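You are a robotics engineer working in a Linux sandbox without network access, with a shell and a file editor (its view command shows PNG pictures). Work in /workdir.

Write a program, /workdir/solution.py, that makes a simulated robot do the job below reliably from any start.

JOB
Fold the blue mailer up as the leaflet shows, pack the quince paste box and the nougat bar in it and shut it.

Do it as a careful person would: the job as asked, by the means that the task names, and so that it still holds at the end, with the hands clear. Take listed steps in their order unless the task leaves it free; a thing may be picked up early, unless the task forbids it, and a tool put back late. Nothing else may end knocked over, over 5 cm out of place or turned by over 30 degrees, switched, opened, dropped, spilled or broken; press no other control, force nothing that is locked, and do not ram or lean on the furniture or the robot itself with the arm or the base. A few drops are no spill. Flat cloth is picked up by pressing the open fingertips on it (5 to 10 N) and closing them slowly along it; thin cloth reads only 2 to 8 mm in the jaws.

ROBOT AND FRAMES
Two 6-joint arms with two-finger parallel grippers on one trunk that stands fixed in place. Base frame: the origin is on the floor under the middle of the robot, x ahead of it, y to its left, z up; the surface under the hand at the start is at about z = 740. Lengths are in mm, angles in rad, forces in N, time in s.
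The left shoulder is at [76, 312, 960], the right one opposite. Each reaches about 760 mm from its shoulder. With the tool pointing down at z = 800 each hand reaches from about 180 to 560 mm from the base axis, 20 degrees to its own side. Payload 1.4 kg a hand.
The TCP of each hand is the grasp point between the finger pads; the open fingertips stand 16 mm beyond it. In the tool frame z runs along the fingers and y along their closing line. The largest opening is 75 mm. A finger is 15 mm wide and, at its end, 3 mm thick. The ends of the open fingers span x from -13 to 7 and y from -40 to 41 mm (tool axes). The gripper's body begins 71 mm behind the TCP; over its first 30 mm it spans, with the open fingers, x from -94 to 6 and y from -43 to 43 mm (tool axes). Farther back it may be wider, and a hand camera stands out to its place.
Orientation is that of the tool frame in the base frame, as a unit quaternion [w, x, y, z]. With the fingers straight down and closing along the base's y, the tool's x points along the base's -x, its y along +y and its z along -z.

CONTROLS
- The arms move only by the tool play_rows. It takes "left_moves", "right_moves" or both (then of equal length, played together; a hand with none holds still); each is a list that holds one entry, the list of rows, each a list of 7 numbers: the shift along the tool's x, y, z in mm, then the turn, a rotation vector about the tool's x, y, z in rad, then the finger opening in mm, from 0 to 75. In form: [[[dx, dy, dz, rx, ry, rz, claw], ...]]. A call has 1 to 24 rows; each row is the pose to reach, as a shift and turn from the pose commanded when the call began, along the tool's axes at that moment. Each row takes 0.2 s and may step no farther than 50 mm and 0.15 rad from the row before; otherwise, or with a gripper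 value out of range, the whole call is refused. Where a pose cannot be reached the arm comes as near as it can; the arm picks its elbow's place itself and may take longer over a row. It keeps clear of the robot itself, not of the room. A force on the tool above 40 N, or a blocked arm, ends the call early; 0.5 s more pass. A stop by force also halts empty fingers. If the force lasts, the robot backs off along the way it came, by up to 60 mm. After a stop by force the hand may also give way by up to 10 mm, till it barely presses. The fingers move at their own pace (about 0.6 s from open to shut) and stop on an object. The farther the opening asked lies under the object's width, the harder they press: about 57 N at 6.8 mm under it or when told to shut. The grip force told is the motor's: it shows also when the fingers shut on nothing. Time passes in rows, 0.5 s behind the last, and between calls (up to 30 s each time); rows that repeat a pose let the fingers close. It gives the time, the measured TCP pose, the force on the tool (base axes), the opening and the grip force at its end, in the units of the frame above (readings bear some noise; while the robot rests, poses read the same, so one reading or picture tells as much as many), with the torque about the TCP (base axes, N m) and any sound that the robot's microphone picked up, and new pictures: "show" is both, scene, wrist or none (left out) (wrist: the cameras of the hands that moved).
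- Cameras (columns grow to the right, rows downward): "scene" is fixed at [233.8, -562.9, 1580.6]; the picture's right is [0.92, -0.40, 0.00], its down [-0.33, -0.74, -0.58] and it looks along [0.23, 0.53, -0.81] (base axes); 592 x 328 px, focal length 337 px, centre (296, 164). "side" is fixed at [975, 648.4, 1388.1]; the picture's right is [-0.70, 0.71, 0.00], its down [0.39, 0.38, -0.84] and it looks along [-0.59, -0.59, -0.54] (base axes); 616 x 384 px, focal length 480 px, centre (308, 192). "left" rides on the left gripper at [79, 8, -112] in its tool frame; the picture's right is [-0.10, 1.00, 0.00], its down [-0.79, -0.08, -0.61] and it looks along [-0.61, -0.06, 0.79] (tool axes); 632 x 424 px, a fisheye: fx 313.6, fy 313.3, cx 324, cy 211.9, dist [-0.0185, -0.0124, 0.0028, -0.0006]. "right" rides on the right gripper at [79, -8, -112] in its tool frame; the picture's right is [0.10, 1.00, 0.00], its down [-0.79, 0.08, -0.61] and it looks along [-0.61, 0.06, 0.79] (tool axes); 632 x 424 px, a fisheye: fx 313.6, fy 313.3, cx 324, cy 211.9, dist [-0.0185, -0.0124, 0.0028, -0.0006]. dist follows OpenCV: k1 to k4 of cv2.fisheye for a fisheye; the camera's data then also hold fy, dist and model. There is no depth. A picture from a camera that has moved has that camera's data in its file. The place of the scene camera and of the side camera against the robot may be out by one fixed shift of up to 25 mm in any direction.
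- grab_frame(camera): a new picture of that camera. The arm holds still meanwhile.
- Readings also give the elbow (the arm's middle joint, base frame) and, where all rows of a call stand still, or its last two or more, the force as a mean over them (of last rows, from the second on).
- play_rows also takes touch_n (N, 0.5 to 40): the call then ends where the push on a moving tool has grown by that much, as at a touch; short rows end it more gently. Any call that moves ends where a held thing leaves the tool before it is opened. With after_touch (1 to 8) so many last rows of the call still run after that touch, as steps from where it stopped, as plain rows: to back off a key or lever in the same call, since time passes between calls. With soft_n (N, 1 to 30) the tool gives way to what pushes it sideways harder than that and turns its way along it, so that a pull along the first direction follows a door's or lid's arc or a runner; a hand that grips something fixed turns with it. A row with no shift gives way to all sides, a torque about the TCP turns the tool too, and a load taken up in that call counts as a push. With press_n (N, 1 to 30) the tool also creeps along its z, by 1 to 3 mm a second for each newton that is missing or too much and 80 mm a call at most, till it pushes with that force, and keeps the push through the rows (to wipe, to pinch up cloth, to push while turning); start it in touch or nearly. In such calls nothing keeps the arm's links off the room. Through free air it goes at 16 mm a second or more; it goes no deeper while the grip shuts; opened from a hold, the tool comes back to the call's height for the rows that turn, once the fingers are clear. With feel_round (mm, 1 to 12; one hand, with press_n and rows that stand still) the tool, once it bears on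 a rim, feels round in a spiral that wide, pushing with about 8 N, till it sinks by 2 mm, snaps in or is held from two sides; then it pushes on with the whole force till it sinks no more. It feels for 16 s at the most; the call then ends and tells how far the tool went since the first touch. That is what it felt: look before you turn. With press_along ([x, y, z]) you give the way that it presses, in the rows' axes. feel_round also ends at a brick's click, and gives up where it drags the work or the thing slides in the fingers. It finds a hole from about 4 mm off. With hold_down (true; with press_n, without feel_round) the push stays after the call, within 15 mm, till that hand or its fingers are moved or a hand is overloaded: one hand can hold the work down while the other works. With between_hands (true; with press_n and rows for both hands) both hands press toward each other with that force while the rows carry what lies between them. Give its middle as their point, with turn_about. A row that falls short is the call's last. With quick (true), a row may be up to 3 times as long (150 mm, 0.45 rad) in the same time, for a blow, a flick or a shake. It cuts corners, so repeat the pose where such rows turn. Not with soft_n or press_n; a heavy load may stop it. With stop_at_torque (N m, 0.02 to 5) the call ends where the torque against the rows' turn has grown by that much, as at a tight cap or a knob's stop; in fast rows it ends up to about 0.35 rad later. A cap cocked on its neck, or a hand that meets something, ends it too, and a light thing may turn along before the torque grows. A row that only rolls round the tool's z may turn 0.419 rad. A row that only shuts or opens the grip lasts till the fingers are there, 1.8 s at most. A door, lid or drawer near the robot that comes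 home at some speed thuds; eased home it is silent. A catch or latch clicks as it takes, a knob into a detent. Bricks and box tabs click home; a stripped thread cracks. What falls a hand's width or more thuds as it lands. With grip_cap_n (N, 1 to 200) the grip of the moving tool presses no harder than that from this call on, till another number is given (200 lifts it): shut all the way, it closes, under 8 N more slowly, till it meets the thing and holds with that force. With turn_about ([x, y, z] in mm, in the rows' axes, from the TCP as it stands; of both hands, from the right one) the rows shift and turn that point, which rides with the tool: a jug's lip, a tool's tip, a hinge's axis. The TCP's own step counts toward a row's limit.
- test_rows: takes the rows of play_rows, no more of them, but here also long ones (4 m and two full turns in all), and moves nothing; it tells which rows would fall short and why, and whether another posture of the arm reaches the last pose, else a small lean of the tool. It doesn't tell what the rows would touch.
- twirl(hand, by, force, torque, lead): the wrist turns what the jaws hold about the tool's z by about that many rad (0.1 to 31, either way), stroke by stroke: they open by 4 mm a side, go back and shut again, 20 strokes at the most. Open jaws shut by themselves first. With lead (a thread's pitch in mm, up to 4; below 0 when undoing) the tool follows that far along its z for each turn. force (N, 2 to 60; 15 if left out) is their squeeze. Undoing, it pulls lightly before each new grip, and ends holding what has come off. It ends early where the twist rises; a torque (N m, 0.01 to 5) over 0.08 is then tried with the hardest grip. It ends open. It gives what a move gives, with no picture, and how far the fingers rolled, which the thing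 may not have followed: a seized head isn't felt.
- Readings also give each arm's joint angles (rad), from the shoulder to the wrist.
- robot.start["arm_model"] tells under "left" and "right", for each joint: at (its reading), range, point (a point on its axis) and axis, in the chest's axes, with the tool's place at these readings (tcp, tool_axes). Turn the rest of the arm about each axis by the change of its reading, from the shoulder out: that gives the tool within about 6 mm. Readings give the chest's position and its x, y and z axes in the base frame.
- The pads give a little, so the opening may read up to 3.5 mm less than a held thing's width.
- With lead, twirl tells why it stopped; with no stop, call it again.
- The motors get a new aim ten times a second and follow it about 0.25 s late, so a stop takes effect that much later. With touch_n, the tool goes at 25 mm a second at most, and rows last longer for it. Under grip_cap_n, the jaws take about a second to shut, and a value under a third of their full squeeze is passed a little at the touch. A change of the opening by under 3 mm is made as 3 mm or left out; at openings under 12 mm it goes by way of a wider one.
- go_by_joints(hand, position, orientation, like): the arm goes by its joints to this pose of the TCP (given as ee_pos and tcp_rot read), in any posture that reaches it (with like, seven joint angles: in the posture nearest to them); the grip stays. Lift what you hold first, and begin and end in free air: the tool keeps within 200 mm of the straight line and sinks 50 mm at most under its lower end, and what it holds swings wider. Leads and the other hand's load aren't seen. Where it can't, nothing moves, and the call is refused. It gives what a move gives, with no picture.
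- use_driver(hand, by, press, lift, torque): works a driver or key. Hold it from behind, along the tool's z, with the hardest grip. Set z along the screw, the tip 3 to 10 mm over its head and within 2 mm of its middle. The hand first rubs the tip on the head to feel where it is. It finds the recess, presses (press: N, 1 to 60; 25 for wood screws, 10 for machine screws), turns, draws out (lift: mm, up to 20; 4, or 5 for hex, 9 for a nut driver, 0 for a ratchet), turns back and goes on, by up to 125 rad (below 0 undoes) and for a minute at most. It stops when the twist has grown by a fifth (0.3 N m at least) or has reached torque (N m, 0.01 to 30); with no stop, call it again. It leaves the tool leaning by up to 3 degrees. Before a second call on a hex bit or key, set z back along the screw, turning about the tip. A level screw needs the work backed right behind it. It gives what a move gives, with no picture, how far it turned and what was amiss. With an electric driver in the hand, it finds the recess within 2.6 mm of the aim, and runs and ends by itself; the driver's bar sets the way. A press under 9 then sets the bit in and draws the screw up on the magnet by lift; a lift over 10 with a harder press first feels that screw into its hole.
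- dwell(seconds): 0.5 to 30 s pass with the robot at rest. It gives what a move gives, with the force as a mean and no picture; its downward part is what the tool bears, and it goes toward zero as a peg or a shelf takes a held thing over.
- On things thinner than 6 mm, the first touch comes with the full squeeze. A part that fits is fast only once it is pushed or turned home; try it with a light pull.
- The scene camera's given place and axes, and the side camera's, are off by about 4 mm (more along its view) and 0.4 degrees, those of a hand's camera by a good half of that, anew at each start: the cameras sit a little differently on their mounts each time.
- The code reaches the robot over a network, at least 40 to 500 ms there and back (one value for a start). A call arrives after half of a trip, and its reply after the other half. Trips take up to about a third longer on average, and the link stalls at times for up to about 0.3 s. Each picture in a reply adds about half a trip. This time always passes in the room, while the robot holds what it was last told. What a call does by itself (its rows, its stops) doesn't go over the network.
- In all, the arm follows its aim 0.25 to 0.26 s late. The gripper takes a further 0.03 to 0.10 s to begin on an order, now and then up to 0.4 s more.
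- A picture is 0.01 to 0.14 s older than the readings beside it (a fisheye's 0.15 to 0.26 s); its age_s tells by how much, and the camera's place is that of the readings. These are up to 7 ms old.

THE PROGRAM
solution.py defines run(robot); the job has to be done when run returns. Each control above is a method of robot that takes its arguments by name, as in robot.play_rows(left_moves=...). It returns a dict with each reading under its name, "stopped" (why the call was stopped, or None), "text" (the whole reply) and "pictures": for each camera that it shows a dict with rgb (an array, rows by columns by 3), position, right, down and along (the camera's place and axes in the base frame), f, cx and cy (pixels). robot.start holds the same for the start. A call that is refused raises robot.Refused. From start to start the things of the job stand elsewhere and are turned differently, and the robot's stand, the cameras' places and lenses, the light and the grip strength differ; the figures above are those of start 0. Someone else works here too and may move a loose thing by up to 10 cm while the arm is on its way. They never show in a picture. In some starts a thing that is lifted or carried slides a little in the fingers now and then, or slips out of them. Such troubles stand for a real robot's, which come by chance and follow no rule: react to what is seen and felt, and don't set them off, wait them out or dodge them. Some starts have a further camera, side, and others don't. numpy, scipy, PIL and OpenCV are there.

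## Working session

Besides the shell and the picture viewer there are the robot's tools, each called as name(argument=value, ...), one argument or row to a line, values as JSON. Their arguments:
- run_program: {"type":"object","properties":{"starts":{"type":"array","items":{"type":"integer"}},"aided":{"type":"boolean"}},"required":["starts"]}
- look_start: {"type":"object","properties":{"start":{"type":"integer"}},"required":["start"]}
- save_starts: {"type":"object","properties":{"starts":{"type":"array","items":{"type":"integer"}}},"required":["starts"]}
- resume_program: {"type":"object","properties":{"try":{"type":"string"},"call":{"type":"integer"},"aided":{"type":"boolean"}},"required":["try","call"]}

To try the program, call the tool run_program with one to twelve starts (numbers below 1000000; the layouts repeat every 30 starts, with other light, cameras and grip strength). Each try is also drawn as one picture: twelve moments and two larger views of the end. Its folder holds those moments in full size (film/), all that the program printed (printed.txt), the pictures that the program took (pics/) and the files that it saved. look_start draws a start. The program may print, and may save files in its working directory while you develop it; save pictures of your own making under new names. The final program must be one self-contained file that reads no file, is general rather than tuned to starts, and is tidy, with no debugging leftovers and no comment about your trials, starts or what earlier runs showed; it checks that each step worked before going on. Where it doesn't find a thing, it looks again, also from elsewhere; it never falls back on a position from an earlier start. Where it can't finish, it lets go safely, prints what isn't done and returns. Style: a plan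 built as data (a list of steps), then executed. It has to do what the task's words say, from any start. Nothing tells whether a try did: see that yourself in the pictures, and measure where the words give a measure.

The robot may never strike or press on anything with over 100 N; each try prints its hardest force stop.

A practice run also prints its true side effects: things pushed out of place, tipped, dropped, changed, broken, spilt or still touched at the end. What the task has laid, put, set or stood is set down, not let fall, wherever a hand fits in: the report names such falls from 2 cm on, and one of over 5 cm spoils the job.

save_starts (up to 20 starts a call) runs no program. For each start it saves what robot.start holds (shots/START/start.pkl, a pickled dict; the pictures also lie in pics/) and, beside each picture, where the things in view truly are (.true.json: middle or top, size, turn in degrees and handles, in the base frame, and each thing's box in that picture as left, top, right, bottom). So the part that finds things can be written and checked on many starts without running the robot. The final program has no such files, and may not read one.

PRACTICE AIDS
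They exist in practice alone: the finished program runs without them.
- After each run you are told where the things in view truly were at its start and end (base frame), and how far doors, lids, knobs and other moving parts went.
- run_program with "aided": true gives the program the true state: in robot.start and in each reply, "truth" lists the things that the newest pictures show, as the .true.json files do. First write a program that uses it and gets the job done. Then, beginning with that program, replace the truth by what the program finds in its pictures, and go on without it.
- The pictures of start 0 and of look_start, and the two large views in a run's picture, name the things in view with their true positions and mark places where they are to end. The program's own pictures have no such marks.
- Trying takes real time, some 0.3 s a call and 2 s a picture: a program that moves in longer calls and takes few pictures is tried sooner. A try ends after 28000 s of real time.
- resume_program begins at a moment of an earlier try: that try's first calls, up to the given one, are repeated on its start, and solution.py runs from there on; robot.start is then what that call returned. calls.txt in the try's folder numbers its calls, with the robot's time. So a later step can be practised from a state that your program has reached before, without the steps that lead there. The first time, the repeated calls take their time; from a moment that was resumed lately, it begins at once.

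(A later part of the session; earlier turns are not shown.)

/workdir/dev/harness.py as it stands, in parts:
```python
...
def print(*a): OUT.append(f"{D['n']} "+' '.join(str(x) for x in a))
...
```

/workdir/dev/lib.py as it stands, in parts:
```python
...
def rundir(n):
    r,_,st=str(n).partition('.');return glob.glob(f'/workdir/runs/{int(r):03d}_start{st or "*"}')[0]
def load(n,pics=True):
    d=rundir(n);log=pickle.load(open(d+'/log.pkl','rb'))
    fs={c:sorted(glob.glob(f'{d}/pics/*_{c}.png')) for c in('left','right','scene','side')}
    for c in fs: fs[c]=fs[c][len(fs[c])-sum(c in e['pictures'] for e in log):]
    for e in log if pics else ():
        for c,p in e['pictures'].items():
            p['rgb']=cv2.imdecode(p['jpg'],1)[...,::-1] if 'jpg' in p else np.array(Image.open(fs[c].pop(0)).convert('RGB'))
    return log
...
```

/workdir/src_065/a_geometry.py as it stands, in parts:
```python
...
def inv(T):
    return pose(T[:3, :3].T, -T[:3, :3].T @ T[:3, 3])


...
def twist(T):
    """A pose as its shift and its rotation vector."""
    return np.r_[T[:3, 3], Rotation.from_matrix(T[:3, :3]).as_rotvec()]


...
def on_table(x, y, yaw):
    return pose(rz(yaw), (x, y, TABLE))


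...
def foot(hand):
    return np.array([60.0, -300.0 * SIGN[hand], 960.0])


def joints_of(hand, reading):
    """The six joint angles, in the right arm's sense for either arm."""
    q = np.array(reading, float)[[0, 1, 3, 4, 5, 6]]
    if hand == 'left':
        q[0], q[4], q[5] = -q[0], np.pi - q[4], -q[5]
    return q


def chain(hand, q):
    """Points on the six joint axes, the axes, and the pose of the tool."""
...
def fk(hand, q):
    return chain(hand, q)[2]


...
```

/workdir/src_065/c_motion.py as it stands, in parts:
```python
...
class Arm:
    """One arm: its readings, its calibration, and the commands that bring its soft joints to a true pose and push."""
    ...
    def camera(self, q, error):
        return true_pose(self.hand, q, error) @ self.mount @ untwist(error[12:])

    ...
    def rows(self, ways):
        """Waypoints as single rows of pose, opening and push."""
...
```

```bash
cd /workdir/dev; cat > l7.py <<'E'
from lib import *
r,H=sys.argv[1:3]
ck=pickle.load(open(rundir(r)+'/ck.pkl','rb'))[6];J=ck['job'];rows=[]
for i,(h,q,pl,seen,W) in enumerate(J['sightings']):
    if h!=H: continue
    a=Arm.__new__(Arm);a.__dict__.update(ck['arms'][h]);C=on_table(*J['sighted_at'][pl])@seen
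    Tt=C@inv(a.mount);Tn=fk(h,q)
    rows.append((np.linalg.norm(chain(h,q)[0][3]-foot(h)),i,np.degrees(q).round().astype(int),(C[:3,3]-a.camera(q,a.error)[:3,3]).round().astype(int),(Tt[:3,3]-Tn[:3,3]).round().astype(int),np.degrees(twist(Tt@inv(Tn))[3:])))
for x in sorted(rows,key=lambda x:x[0]): print(round(x[0]),*x[1:])
d=[np.linalg.norm(fk(H,joints_of(H,e[H+'_joint angles']))[:3,3]-e[H+'_ee_pos']) for e in load(r,False)[:200] if H+'_ee_pos' in e];print(max(d))
E
python3 l7.py 65.78 left; python3 l7.py 62.71 left | tail -8
```

```text
201 17 [ -30   13  153  -31  117 -101] [2 2 0] [  2  13 -29] [5.  4.  1.9]
208 4 [-41 -15 150  -7  91  49] [ 1  0 -4] [  2  21 -28] [6.2 3.6 1.9]
227 23 [-36  -4 146 -14 117 100] [ 3  2 -2] [  5  16 -30] [5.8 3.6 2.2]
275 20 [-67  -9 133  23  67  55] [ 1 -1 -3] [ 10  26 -17] [8.1 0.9 1.5]
302 1 [-20  33 128 -34 119 -96] [-1  1  0] [  2  12 -27] [4.1 4.5 2. ]
355 18 [-56   6 112  27  74 -72] [ 1 -1  0] [  4  29 -24] [7.5 1.9 1.3]
382 16 [   7   33  105   50  144 -102] [ 1 -1  0] [-11  -2  -2] [1.2 4.8 0.7]
382 14 [  3  -5 103  63 122  65] [ 1  0 -2] [-22   5 -14] [2.1 5.7 1. ]
383 0 [  3  -4 102  69 119  65] [ 2  1 -3] [-22   5 -11] [1.9 5.6 0.9]
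386 19 [-24  29 103  11 121   7] [-2  0  0] [ -9  20 -17] [4.7 4.3 1.4]
400 2 [-64  25  98  42  63 -79] [ 1 -1  0] [  8  35 -11] [8.1 1.2 0.7]
405 21 [-72  33  97  36  42  86] [-1 -5  0] [16 19 -3] [9.1 0.1 1.3]
406 6 [-60  36  97  29  47  98] [ 0 -5  0] [11 21 -6] [8.7 1.7 1.4]
481 15 [ -37   47   67   61   93 -105] [-9 -1  4] [-20  28  -6] [5.7 3.7 0.3]
482 5 [-19  50  67  45 141  96] [-10   5  -1] [-18  21 -11] [3.9 4.9 1.2]
483 22 [-32  48  66  53 120  98] [-8  3  2] [-16  27  -8] [5.3 4.2 0.8]
524 3 [-38  65  38  64  74 -69] [-21   0   5] [-30  35  -2] [5.9 4.4 0.7]
0.8812953730688637
407 21 [-73  33  96  38  40  89] [-2 -2 -1] [17 27 -4] [4.1 0.7 3.9]
413 6 [-60  37  94  32  44 101] [-2 -1  0] [13 31 -4] [3.3 1.7 3.7]
440 1 [ -1  50  85  58 130 -86] [-4  1  0] [-6 15  9] [-0.9  6.   4.2]
445 17 [-55  34  82  52  71 -86] [ 1 -1  1] [ 6 31 -4] [3.3 3.1 4.7]
494 22 [-56  55  60  65  91  96] [0 1 1] [10 36  1] [4.2 2.7 4.9]
502 19 [-26  63  56  43 133 -10] [-14  -4   0] [-13  23   2] [2.1 6.5 3.7]
520 2 [-47  64  42  71  53 -74] [-8  0  0] [-5 34  1] [2.6 2.8 3.9]
0.948321014637038
```

```bash
cd /workdir; wc -l src/*.py
```

```text
  288 src/a_geometry.py
  270 src/b_vision.py
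  209 src/c_motion.py
  138 src/d_job.py
  184 src/e_prepare.py
  252 src/f_walls.py
  109 src/g_sides.py
  146 src/h_close.py
   69 src/z_plan.py
 1665 total
```

```bash
cd /workdir; cat src/a_geometry.py src/c_motion.py
```

```text
"""Fold the blue mailer, pack the quince paste box and the nougat bar in it, and shut it.

Lengths are in mm and forces in N. Joint angles are in rad, all other angles in degrees.
The mailer's frame lies under the middle of its base: x toward its right wall, y toward its lid, z up.
"""
import re
from dataclasses import dataclass, field
from itertools import product

import cv2
import numpy as np
from scipy.optimize import least_squares
from scipy.spatial.transform import Rotation

TABLE = 740.0
HANDS = ('left', 'right')
OTHER = {'left': 'right', 'right': 'left'}
SIGN = {'left': -1.0, 'right': 1.0}


class Trouble(Exception):
    """A step did not go as it should."""


# ---------------------------------------------------------------- frames

def cos(degrees):
    return np.cos(np.radians(degrees))


def sin(degrees):
    return np.sin(np.radians(degrees))


def rx(a):
    c, s = cos(a), sin(a)
    return np.array([[1, 0, 0], [0, c, -s], [0, s, c]])


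def ry(a):
    c, s = cos(a), sin(a)
    return np.array([[c, 0, s], [0, 1, 0], [-s, 0, c]])


def rz(a):
    c, s = cos(a), sin(a)
    return np.array([[c, -s, 0], [s, c, 0], [0, 0, 1]])


def turn(vector):
    return cv2.Rodrigues(np.asarray(vector, float))[0]


def pose(R=None, p=(0, 0, 0)):
    T = np.eye(4)
    if R is not None:
        T[:3, :3] = R
    T[:3, 3] = p
    return T


def inv(T):
    return pose(T[:3, :3].T, -T[:3, :3].T @ T[:3, 3])


def apply(T, points):
    return np.asarray(points, float) @ T[:3, :3].T + T[:3, 3]


def twist(T):
    """A pose as its shift and its rotation vector."""
    return np.r_[T[:3, 3], Rotation.from_matrix(T[:3, :3]).as_rotvec()]


def untwist(x):
    return pose(turn(x[3:]), x[:3])


def between(A, B, share):
    return A @ untwist(share * twist(inv(A) @ B))


def gap(A, B):
    """The distance and the angle between two poses."""
    x = twist(inv(A) @ B)
    return np.linalg.norm(x[:3]), np.degrees(np.linalg.norm(x[3:]))


def raised(T, z):
    return pose(None, (0, 0, z)) @ T


def drawn_back(T, distance):
    return T @ pose(None, (0, 0, -distance))


def on_table(x, y, yaw):
    return pose(rz(yaw), (x, y, TABLE))


def spot(T):
    """The x, y and yaw of a pose on the table."""
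    return np.array([T[0, 3], T[1, 3], np.degrees(np.arctan2(T[1, 0], T[0, 0]))])


def wrapped(angle):
    return (angle + 180) % 360 - 180


# ---------------------------------------------------------------- the arms

LIMITS = np.array([[-2.55, 2.55], [-1.535, 2.059], [0.035, 3.054], [-1.535, 1.535], [0.035, 3.106], [-2.059, 2.059]])
UPPER_ARM, FOREARM, WRIST, TOOL = 264.0, np.array([245.0, 0.0, 60.0]), 74.0, np.array([44.0, 0.0, 166.3])
STIFFNESS = np.array([80.0, 80.0, 80.0, 10.0, 10.0, 10.0])
FRICTION = np.radians([0.33, 1.25, 0.8, 0.72, 0.6, 0.58])
BACKLASH = np.radians([0.125, 0.04, 0.01, 0.02, 0.075, 0.045])
FLEX = np.radians([0.0, 0.075, 0.05, 0.4, 0.85, 0.4])
LINK_WEIGHTS = 9.81 * np.array([1.5, 1.0, 0.45, 0.4, 0.7])
TIP, TIP_CORNER = (1.0, 0.0, 15.5), (7.0, 0.0, 15.5)
CAMERA_CORNERS = list(product((62, 100), (-25, 25), (-140, -98)))
BODY_CORNERS = list(product((-94, 6), (-43, 43), (-101, -71)))
BALL = np.vstack([np.eye(3), -np.eye(3)])
TRUNK = ((-80, -400, 800), (160, 400, 860))


def foot(hand):
    return np.array([60.0, -300.0 * SIGN[hand], 960.0])


def joints_of(hand, reading):
    """The six joint angles, in the right arm's sense for either arm."""
    q = np.array(reading, float)[[0, 1, 3, 4, 5, 6]]
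    if hand == 'left':
        q[0], q[4], q[5] = -q[0], np.pi - q[4], -q[5]
    return q


def chain(hand, q):
    """Points on the six joint axes, the axes, and the pose of the tool."""
    a = np.degrees(q)
    R0 = rz(a[0])
    R1 = R0 @ ry(a[1])
    R2 = R1 @ ry(a[2] - 90)
    R3 = R2 @ ry(a[3])
    R4 = R3 @ rz(90 - a[4])
    R = R4 @ rx(a[5]) @ ry(90)
    points = np.cumsum([foot(hand), R0[:, 0] * 20, R1[:, 2] * UPPER_ARM, R2 @ FOREARM, R3[:, 0] * WRIST, [0, 0, 0]], 0)
    axes = np.array([R0[:, 2], R0[:, 1], R0[:, 1], R0[:, 1], -R3[:, 2], R4[:, 0]])
    return points, axes, pose(R, points[5] + R @ TOOL)


def fk(hand, q):
    return chain(hand, q)[2]


def ik(hand, T):
    """Elbow-up joint angles for a tool pose, and the margin in degrees to the nearest limit."""
    R = T[:3, :3]
    w = T[:3, 3] - R @ TOOL - foot(hand)
    q0 = np.arctan2(w[1], w[0])
    A = rz(-np.degrees(q0)) @ R @ ry(-90)
    swing, pitch, roll = np.arcsin(np.clip(A[1, 0], -1, 1)), np.arctan2(-A[2, 0], A[0, 0]), np.arctan2(-A[1, 2], A[1, 1])
    r, z = np.hypot(w[0], w[1]) - 20 - WRIST * np.cos(pitch), w[2] + WRIST * np.sin(pitch)
    fore = np.linalg.norm(FOREARM)
    c = (r * r + z * z - UPPER_ARM ** 2 - fore ** 2) / (2 * UPPER_ARM * fore)
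    bend = np.arccos(np.clip(c, -1, 1))
    q1 = np.arctan2(r, z) - np.arctan2(fore * np.sin(bend), UPPER_ARM + fore * np.cos(bend))
    q2 = bend + np.arctan2(FOREARM[2], FOREARM[0])
    q = np.array([q0, q1, q2, pitch - q1 - q2 + np.pi / 2, np.pi / 2 - swing, roll])
    return q, np.degrees(min((q - LIMITS[:, 0]).min(), (LIMITS[:, 1] - q).min(), bend - 0.1 if c < 1 else 0.9 - c))


def push_torques(hand, q, force, contact):
    """The joint torques in N m that make a point of the tool push with a force."""
    points, axes, T = chain(hand, q)
    return np.cross(axes, apply(T, contact) - points) @ force / 1000


def sag(hand, q):
    """How far the arm's weight bends the joints beyond their readings."""
    points, axes, T = chain(hand, q)
    centres = np.vstack([(points[1:4] + points[2:5]) / 2, apply(T, [[-44, 0, -140], [-30, 0, -90]])])
    levers = np.array([LINK_WEIGHTS[max(j - 1, 0):] @ (centres[max(j - 1, 0):] - points[j]) for j in range(6)])
    return FLEX * np.cross(levers, axes)[:, 2] / 1000


def true_pose(hand, q, error):
    """The tool's pose under an arm's errors: its joint zeros (6) and the twist of its foot (6)."""
    stand = pose(None, foot(hand))
    return stand @ untwist(error[6:12]) @ inv(stand) @ fk(hand, q + error[:6])


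def room(hand, T):
    """How freely an arm takes a pose: the least of its joint margin and its gaps to table, trunk and itself."""
    q, margin = ik(hand, T)
    joints, axes, _ = chain(hand, q)
    camera = apply(T, CAMERA_CORNERS)
    points = np.vstack([apply(T, BODY_CORNERS), camera, joints[4] - 88 * axes[4] + 36 * BALL, joints[3] + 45 * BALL])
    gaps = np.linalg.norm(points - np.clip(points, *TRUNK), axis=1)
    trunk = min(gaps.min(), gaps[:len(BODY_CORNERS)].min() - 42)
    forearm = np.linalg.norm(camera[:, None] - np.linspace(joints[2], joints[3], 9), axis=2).min() - 33
    return min(margin, (points[:, 2].min() - TABLE) / 1.2, trunk / 1.5, forearm / 1.5)


class Side:
    """A frame on the table as one hand works in it: mirrored for the left hand, so +x is the hand's own side."""

    def __init__(self, hand, M):
        self.M, self.sign = M, SIGN[hand]

    def _at(self, heading, R, point, tip):
        R = self.M[:3, :3] @ rz(90 + self.sign * (heading - 90)) @ R
        return pose(R, self.M[:3, 3] + self.vector(*point) - R @ np.multiply(tip, [1, self.sign, 1]))

    def vector(self, x, y, z):
        return self.M[:3, :3] @ [self.sign * x, y, z]

    def upright(self, point, heading, pitch=0, lean=0, tip=TIP):
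        """Fingers down, the gripper's body toward heading; it pitches back toward its camera and leans to its right."""
        return self._at(heading, rx(self.sign * lean) @ ry(180 - pitch), point, tip)

    def slanted(self, point, toward, tilt, roll=0, tip=TIP):
        """The hand tilts toward a direction and rolls about its fingers; at no roll its camera is below."""
        return self._at(toward + 180, ry(180 - tilt) @ rz(self.sign * roll), point, tip)

    def tip_of(self, T, tip=TIP):
        return apply(inv(self.M) @ T, np.multiply(tip, [1, self.sign, 1])) * [self.sign, 1, 1]


# ---------------------------------------------------------------- the blank

CARD = 3.0


def blank_panels():
    """For each panel its parent, a point of its crease, the way it points and its outline, all when flat."""
    def whole(half):
        return half + [(-x, y) for x, y in reversed(half)]

    panels = {
        'base': (None, (0, 0), (0, 1), whole([(98.3, -59), (98.3, 59)])),
        'front': ('base', (0, -59), (0, -1),
                  whole([(0.1, -110.3), (7.9, -113.6), (11.2, -121.5), (95, -121.5), (95, -59)])),
        'back': ('base', (0, 59), (0, 1), whole([(95, 59), (95, 122)])),
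        'lid': ('back', (0, 122), (0, 1), whole([(87, 122), (87, 236.4)])),
        'flap': ('lid', (0, 236.4), (0, 1), whole([(81.3, 236.4), (81.3, 273), (78.6, 283), (71, 290.4), (61, 293)])),
    }
    ear = [(95, 62), (146, 62.5), (148.2, 66), (148.2, 104), (124, 117.7), (95, 119.7)]
    wing = [(87, 123.5), (100, 128.3), (110, 134.8), (119, 143.6), (128, 154.5), (139.8, 173.7), (139.8, 212), (87, 229)]
    for side, sign in SIGN.items():
        for name, parent, outline in (
                ('front ear', 'front', [(x, -y) for x, y in reversed(ear)]),
                ('back ear', 'back', ear),
                ('outer wall', 'base', [(98.3, -60.4), (161.3, -60.4), (161.3, 60.4), (98.3, 60.4)]),
                ('wall top', f'{side} outer wall', [(161.3, -56.1), (168.2, -55.8), (168.2, 55.8), (161.3, 56.1)]),
                ('inner wall', f'{side} wall top', [(168.2, -55.8), (228.6, -53.5), (228.6, 53.5), (168.2, 55.8)]),
                ('wing', 'lid', wing)):
            outline = [(sign * x, y) for x, y in outline][::int(sign)]
            panels[f'{side} {name}'] = (parent, (outline[0][0], 0), (sign, 0), outline)
    return panels


PANELS = blank_panels()


def panel_poses(folds):
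    """For each panel the motion that takes it from the flat blank to its place."""
    poses = {}
    for name, (parent, point, way, _) in PANELS.items():
        R = turn(np.array([way[1], -way[0], 0.0]) * np.radians(folds.get(name, 0.0)))
        pivot = np.array([*point, CARD / 2])
        poses[name] = poses.get(parent, np.eye(4)) @ pose(R, pivot - R @ pivot)
    return poses


@dataclass
class Mailer:
    """Where the mailer lies and how far each crease is folded."""
    M: np.ndarray
    folds: dict = field(default_factory=lambda: dict.fromkeys(PANELS, 0.0))

    def folded(self, changes):
        return Mailer(self.M, {**self.folds, **changes})

    def frames(self):
        return self.M @ np.array(list(panel_poses(self.folds).values()))


# ---------------------------------------------------------------- moving

OPEN, FULL_GRIP = 75.0, 200.0
FREE = np.zeros(3)


@dataclass
class Way:
    """A waypoint: tool pose, finger opening, push, mm a row, least number of rows. What is left out stays as it is."""
    T: np.ndarray = None
    opening: float = None
    push: np.ndarray = None
    pace: float = None
    rows: int = 1


def down(newtons):
    return np.array([0.0, 0.0, -newtons])


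class Arm:
    """One arm: its readings, its calibration, and the commands that bring its soft joints to a true pose and push."""

    def __init__(self, hand, reply):
        self.hand, self.error, self.mount = hand, np.zeros(18), None
        self.command, self.push, self.contact, self.adrift = None, FREE, TIP, False
        self.lead, self.bias = np.zeros(6), np.zeros(6)
        self.read(reply)
        self.goal, self.grip = self.T, min(self.opening, OPEN)

    def read(self, reply):
        w, x, y, z = reply[f'{self.hand}_tcp_rot']
        self.reading = pose(Rotation.from_quat([x, y, z, w]).as_matrix(), reply[f'{self.hand}_ee_pos'])
        self.opening = reply[f'{self.hand}_opening']
        if self.command is None:
            self.command = self.reading
        q = joints_of(self.hand, reply[f'{self.hand}_joint angles'])
        drive = np.clip(2 * (ik(self.hand, self.command)[0] - q) / FRICTION, -1, 1)
        self.q = q + sag(self.hand, q) - BACKLASH * drive - FLEX * push_torques(self.hand, q, self.push, self.contact)

    @property
    def T(self):
        return true_pose(self.hand, self.q, self.error)

    @property
    def shortfall(self):
        return np.linalg.norm(apply(self.T, TIP) - apply(self.goal, TIP))

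    def camera(self, q, error):
        return true_pose(self.hand, q, error) @ self.mount @ untwist(error[12:])

    def joints_for(self, T):
        stand = pose(None, foot(self.hand))
        return ik(self.hand, stand @ inv(untwist(self.error[6:12])) @ inv(stand) @ T)[0] - self.error[:6]

    def command_for(self, T, push):
        """Take a pose as the next goal, and give the command that allows for sag, friction and the push."""
        q = self.joints_for(T)
        self.lead = np.clip(self.lead + (q - self.joints_for(self.goal)) / np.radians(0.15), -1, 1)
        self.goal, self.push = T, push
        q = q - sag(self.hand, q) + push_torques(self.hand, q, push, self.contact) / STIFFNESS
        return fk(self.hand, np.clip(q + self.lead * (FRICTION + BACKLASH) + self.bias, *(LIMITS + [0.01, -0.01]).T))

    def catch_up(self, gain):
        """Add a share of what the joints now fall short by to the commands that follow."""
        self.bias = np.clip(self.bias + gain * (self.joints_for(self.goal) - self.q), -0.12, 0.12)

    def route(self, *poses):
        """Waypoints through free air: the tool goes straight while the wrist turns the way its joints allow."""
        ways, start = [], self.goal
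        for T in poses:
            ends = zip(np.linspace(ik(self.hand, start)[0], ik(self.hand, T)[0], 7), np.linspace(start, T, 7))
            ways += [Way(pose(fk(self.hand, q)[:3, :3], on[:3, 3]), pace=42) for q, on in list(ends)[1:-1]] + [Way(T)]
            start = T
        return ways

    def rows(self, ways):
        """Waypoints as single rows of pose, opening and push."""
        T, opening, push, pace, rows = self.goal, self.grip, self.push, 30.0, []
        for way in ways:
            way = way if isinstance(way, Way) else Way(way)
            start, start_push = T, push
            T, opening, push, pace = (old if new is None else new for old, new in
                                      zip((T, opening, push, pace), (way.T, way.opening, way.push, way.pace)))
            distance, angle = gap(start, T)
            count = int(np.ceil(max(way.rows, distance / pace,
                                    angle / min(6.5, pace) + np.linalg.norm(push - start_push) / 2.5)))
            rows += [(between(start, T, share), opening, start_push + share * (push - start_push))
                     for share in np.arange(1, count + 1) / count]
        return rows


class Rig:
    """The robot's arms, cameras and microphone."""

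    def __init__(self, robot):
        self.robot, self.heard, self.at_rest = robot, '', True
        self.arms = {hand: Arm(hand, robot.start) for hand in HANDS}

    def call(self, control, **arguments):
        try:
            reply = getattr(self.robot, control)(**arguments)
        except self.robot.Refused as refusal:
            raise Trouble(f'{control} was refused: {refusal}') from refusal
        if 'left_ee_pos' in reply:
            for arm in self.arms.values():
                arm.read(reply)
        self.at_rest = control == 'dwell' or (control == 'grab_frame' and self.at_rest)
        self.heard += str(reply.get('heard', ''))
        return reply

    def move(self, hand, *ways, squeeze=None):
        self.move_all({hand: ways}, squeeze)

    def follow(self, hand, ways, gain=0.7, repeats=1, limit=np.inf):
        """Go through waypoints against a resistance, making up at each for what the hand fell short at the last."""
        arm = self.arms[hand]
        for way in ways:
            for _ in range(repeats):
                self.move(hand, way)
                if arm.shortfall > limit:
                    raise Trouble('the hand is held up')
                arm.catch_up(gain)
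                if arm.shortfall < 6:
                    break

    def travel(self, hand, *poses, opening=None):
        self.move(hand, Way(opening=opening), *self.arms[hand].route(*poses), Way())

    def move_all(self, ways, squeeze=None):
        """Take each hand through its waypoints, all at the same time."""
        paths = {hand: self.arms[hand].rows(ways[hand]) for hand in ways}
        last, steps = {hand: self.arms[hand].command for hand in paths}, []
        for index in range(max(map(len, paths.values()))):
            commands = {}
            for hand, path in paths.items():
                T, self.arms[hand].grip, push = path[min(index, len(path) - 1)]
                commands[hand] = self.arms[hand].command_for(T, push)
            count = 1 + int(max(np.max(np.divide(gap(last[hand], commands[hand]), (47, 8))) for hand in paths))
            steps += [{hand: (between(last[hand], commands[hand], share), self.arms[hand].grip) for hand in paths}
                      for share in np.arange(1, count + 1) / count]
            last = commands
        while steps:
            steps, squeeze = self.play(steps, squeeze), None

    def play(self, steps, squeeze):
        """Send one call's worth of steps, and give those that are left."""
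        arguments = {} if squeeze is None else {'grip_cap_n': squeeze}
        for hand in steps[0]:
            origin = inv(self.arms[hand].command)
            arguments[f'{hand}_moves'] = [[[*twist(origin @ step[hand][0]).tolist(), float(step[hand][1])]
                                           for step in steps[:24]]]
        reply = self.call('play_rows', **arguments)
        for hand, (command, _) in steps[:24][-1].items():
            self.arms[hand].command = command
        short = [reply[key] for key in reply if 'out of reach' in key]
        if not (short or reply['stopped']):
            return steps[24:]
        wanted = {hand: (arm.command, arm.grip) for hand, arm in self.arms.items()}
        for hand in HANDS if reply['stopped'] else steps[0]:
            self.arms[hand].command, self.arms[hand].adrift = self.arms[hand].reading, True
        if short or 'held thing' not in reply['stopped']:
            raise Trouble(f'the move ended early: {short or reply["stopped"]}')
        row = re.search(r'stopped in row (\d+)', reply['text'])
        rest = [{**wanted, **step} for step in steps[min(int(row.group(1)) if row else 24, len(steps)) - 1:]]
        return [{hand: (between(self.arms[hand].command, T, share), opening) for hand, (T, opening) in rest[0].items()}
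                for share in (0.25, 0.5, 0.75)] + rest

    def resync(self, hand):
        """In free air, command the hand's goal anew in absolute terms."""
        arm = self.arms[hand]
        command = arm.command_for(arm.goal, FREE)
        x, y, z, w = Rotation.from_matrix(command[:3, :3]).as_quat()
        self.call('go_by_joints', hand=hand, position=command[:3, 3].tolist(), orientation=[w, x, y, z])
        arm.command, arm.adrift = command, False

    def settle(self, hand):
        """In free air, work off what friction leaves between the hand and its goal."""
        arm = self.arms[hand]
        for _ in range(2):
            if arm.shortfall < 0.8:
                return
            short = arm.joints_for(arm.goal) - arm.q
            back = (short * arm.lead < 0) & (abs(short) > np.radians(0.1))
            arm.lead = np.where(back, np.sign(short), arm.lead)
            arm.bias = np.where(back, -1, 1) * (arm.bias + short)
            self.move(hand, Way())

    def press(self, hand, push, squeeze=None):
        """Push from where the hand has got to, without straining toward its former goal."""
        arm = self.arms[hand]
        arm.goal, arm.lead, arm.bias = arm.T, np.zeros(6), np.zeros(6)
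        self.move(hand, Way(push=push, rows=2), Way(), squeeze=squeeze)

    def wait(self, seconds):
        self.call('dwell', seconds=seconds)

    def view(self, camera):
        if not self.at_rest:
            self.wait(0.5)
        picture = self.call('grab_frame', camera=camera)['pictures'][camera]
        if camera not in self.arms:
            return View(picture, camera_pose(picture))
        arm = self.arms[camera]
        if arm.mount is None:
            arm.mount = inv(arm.reading) @ camera_pose(picture)
        return View(picture, arm.camera(arm.q, arm.error))
```

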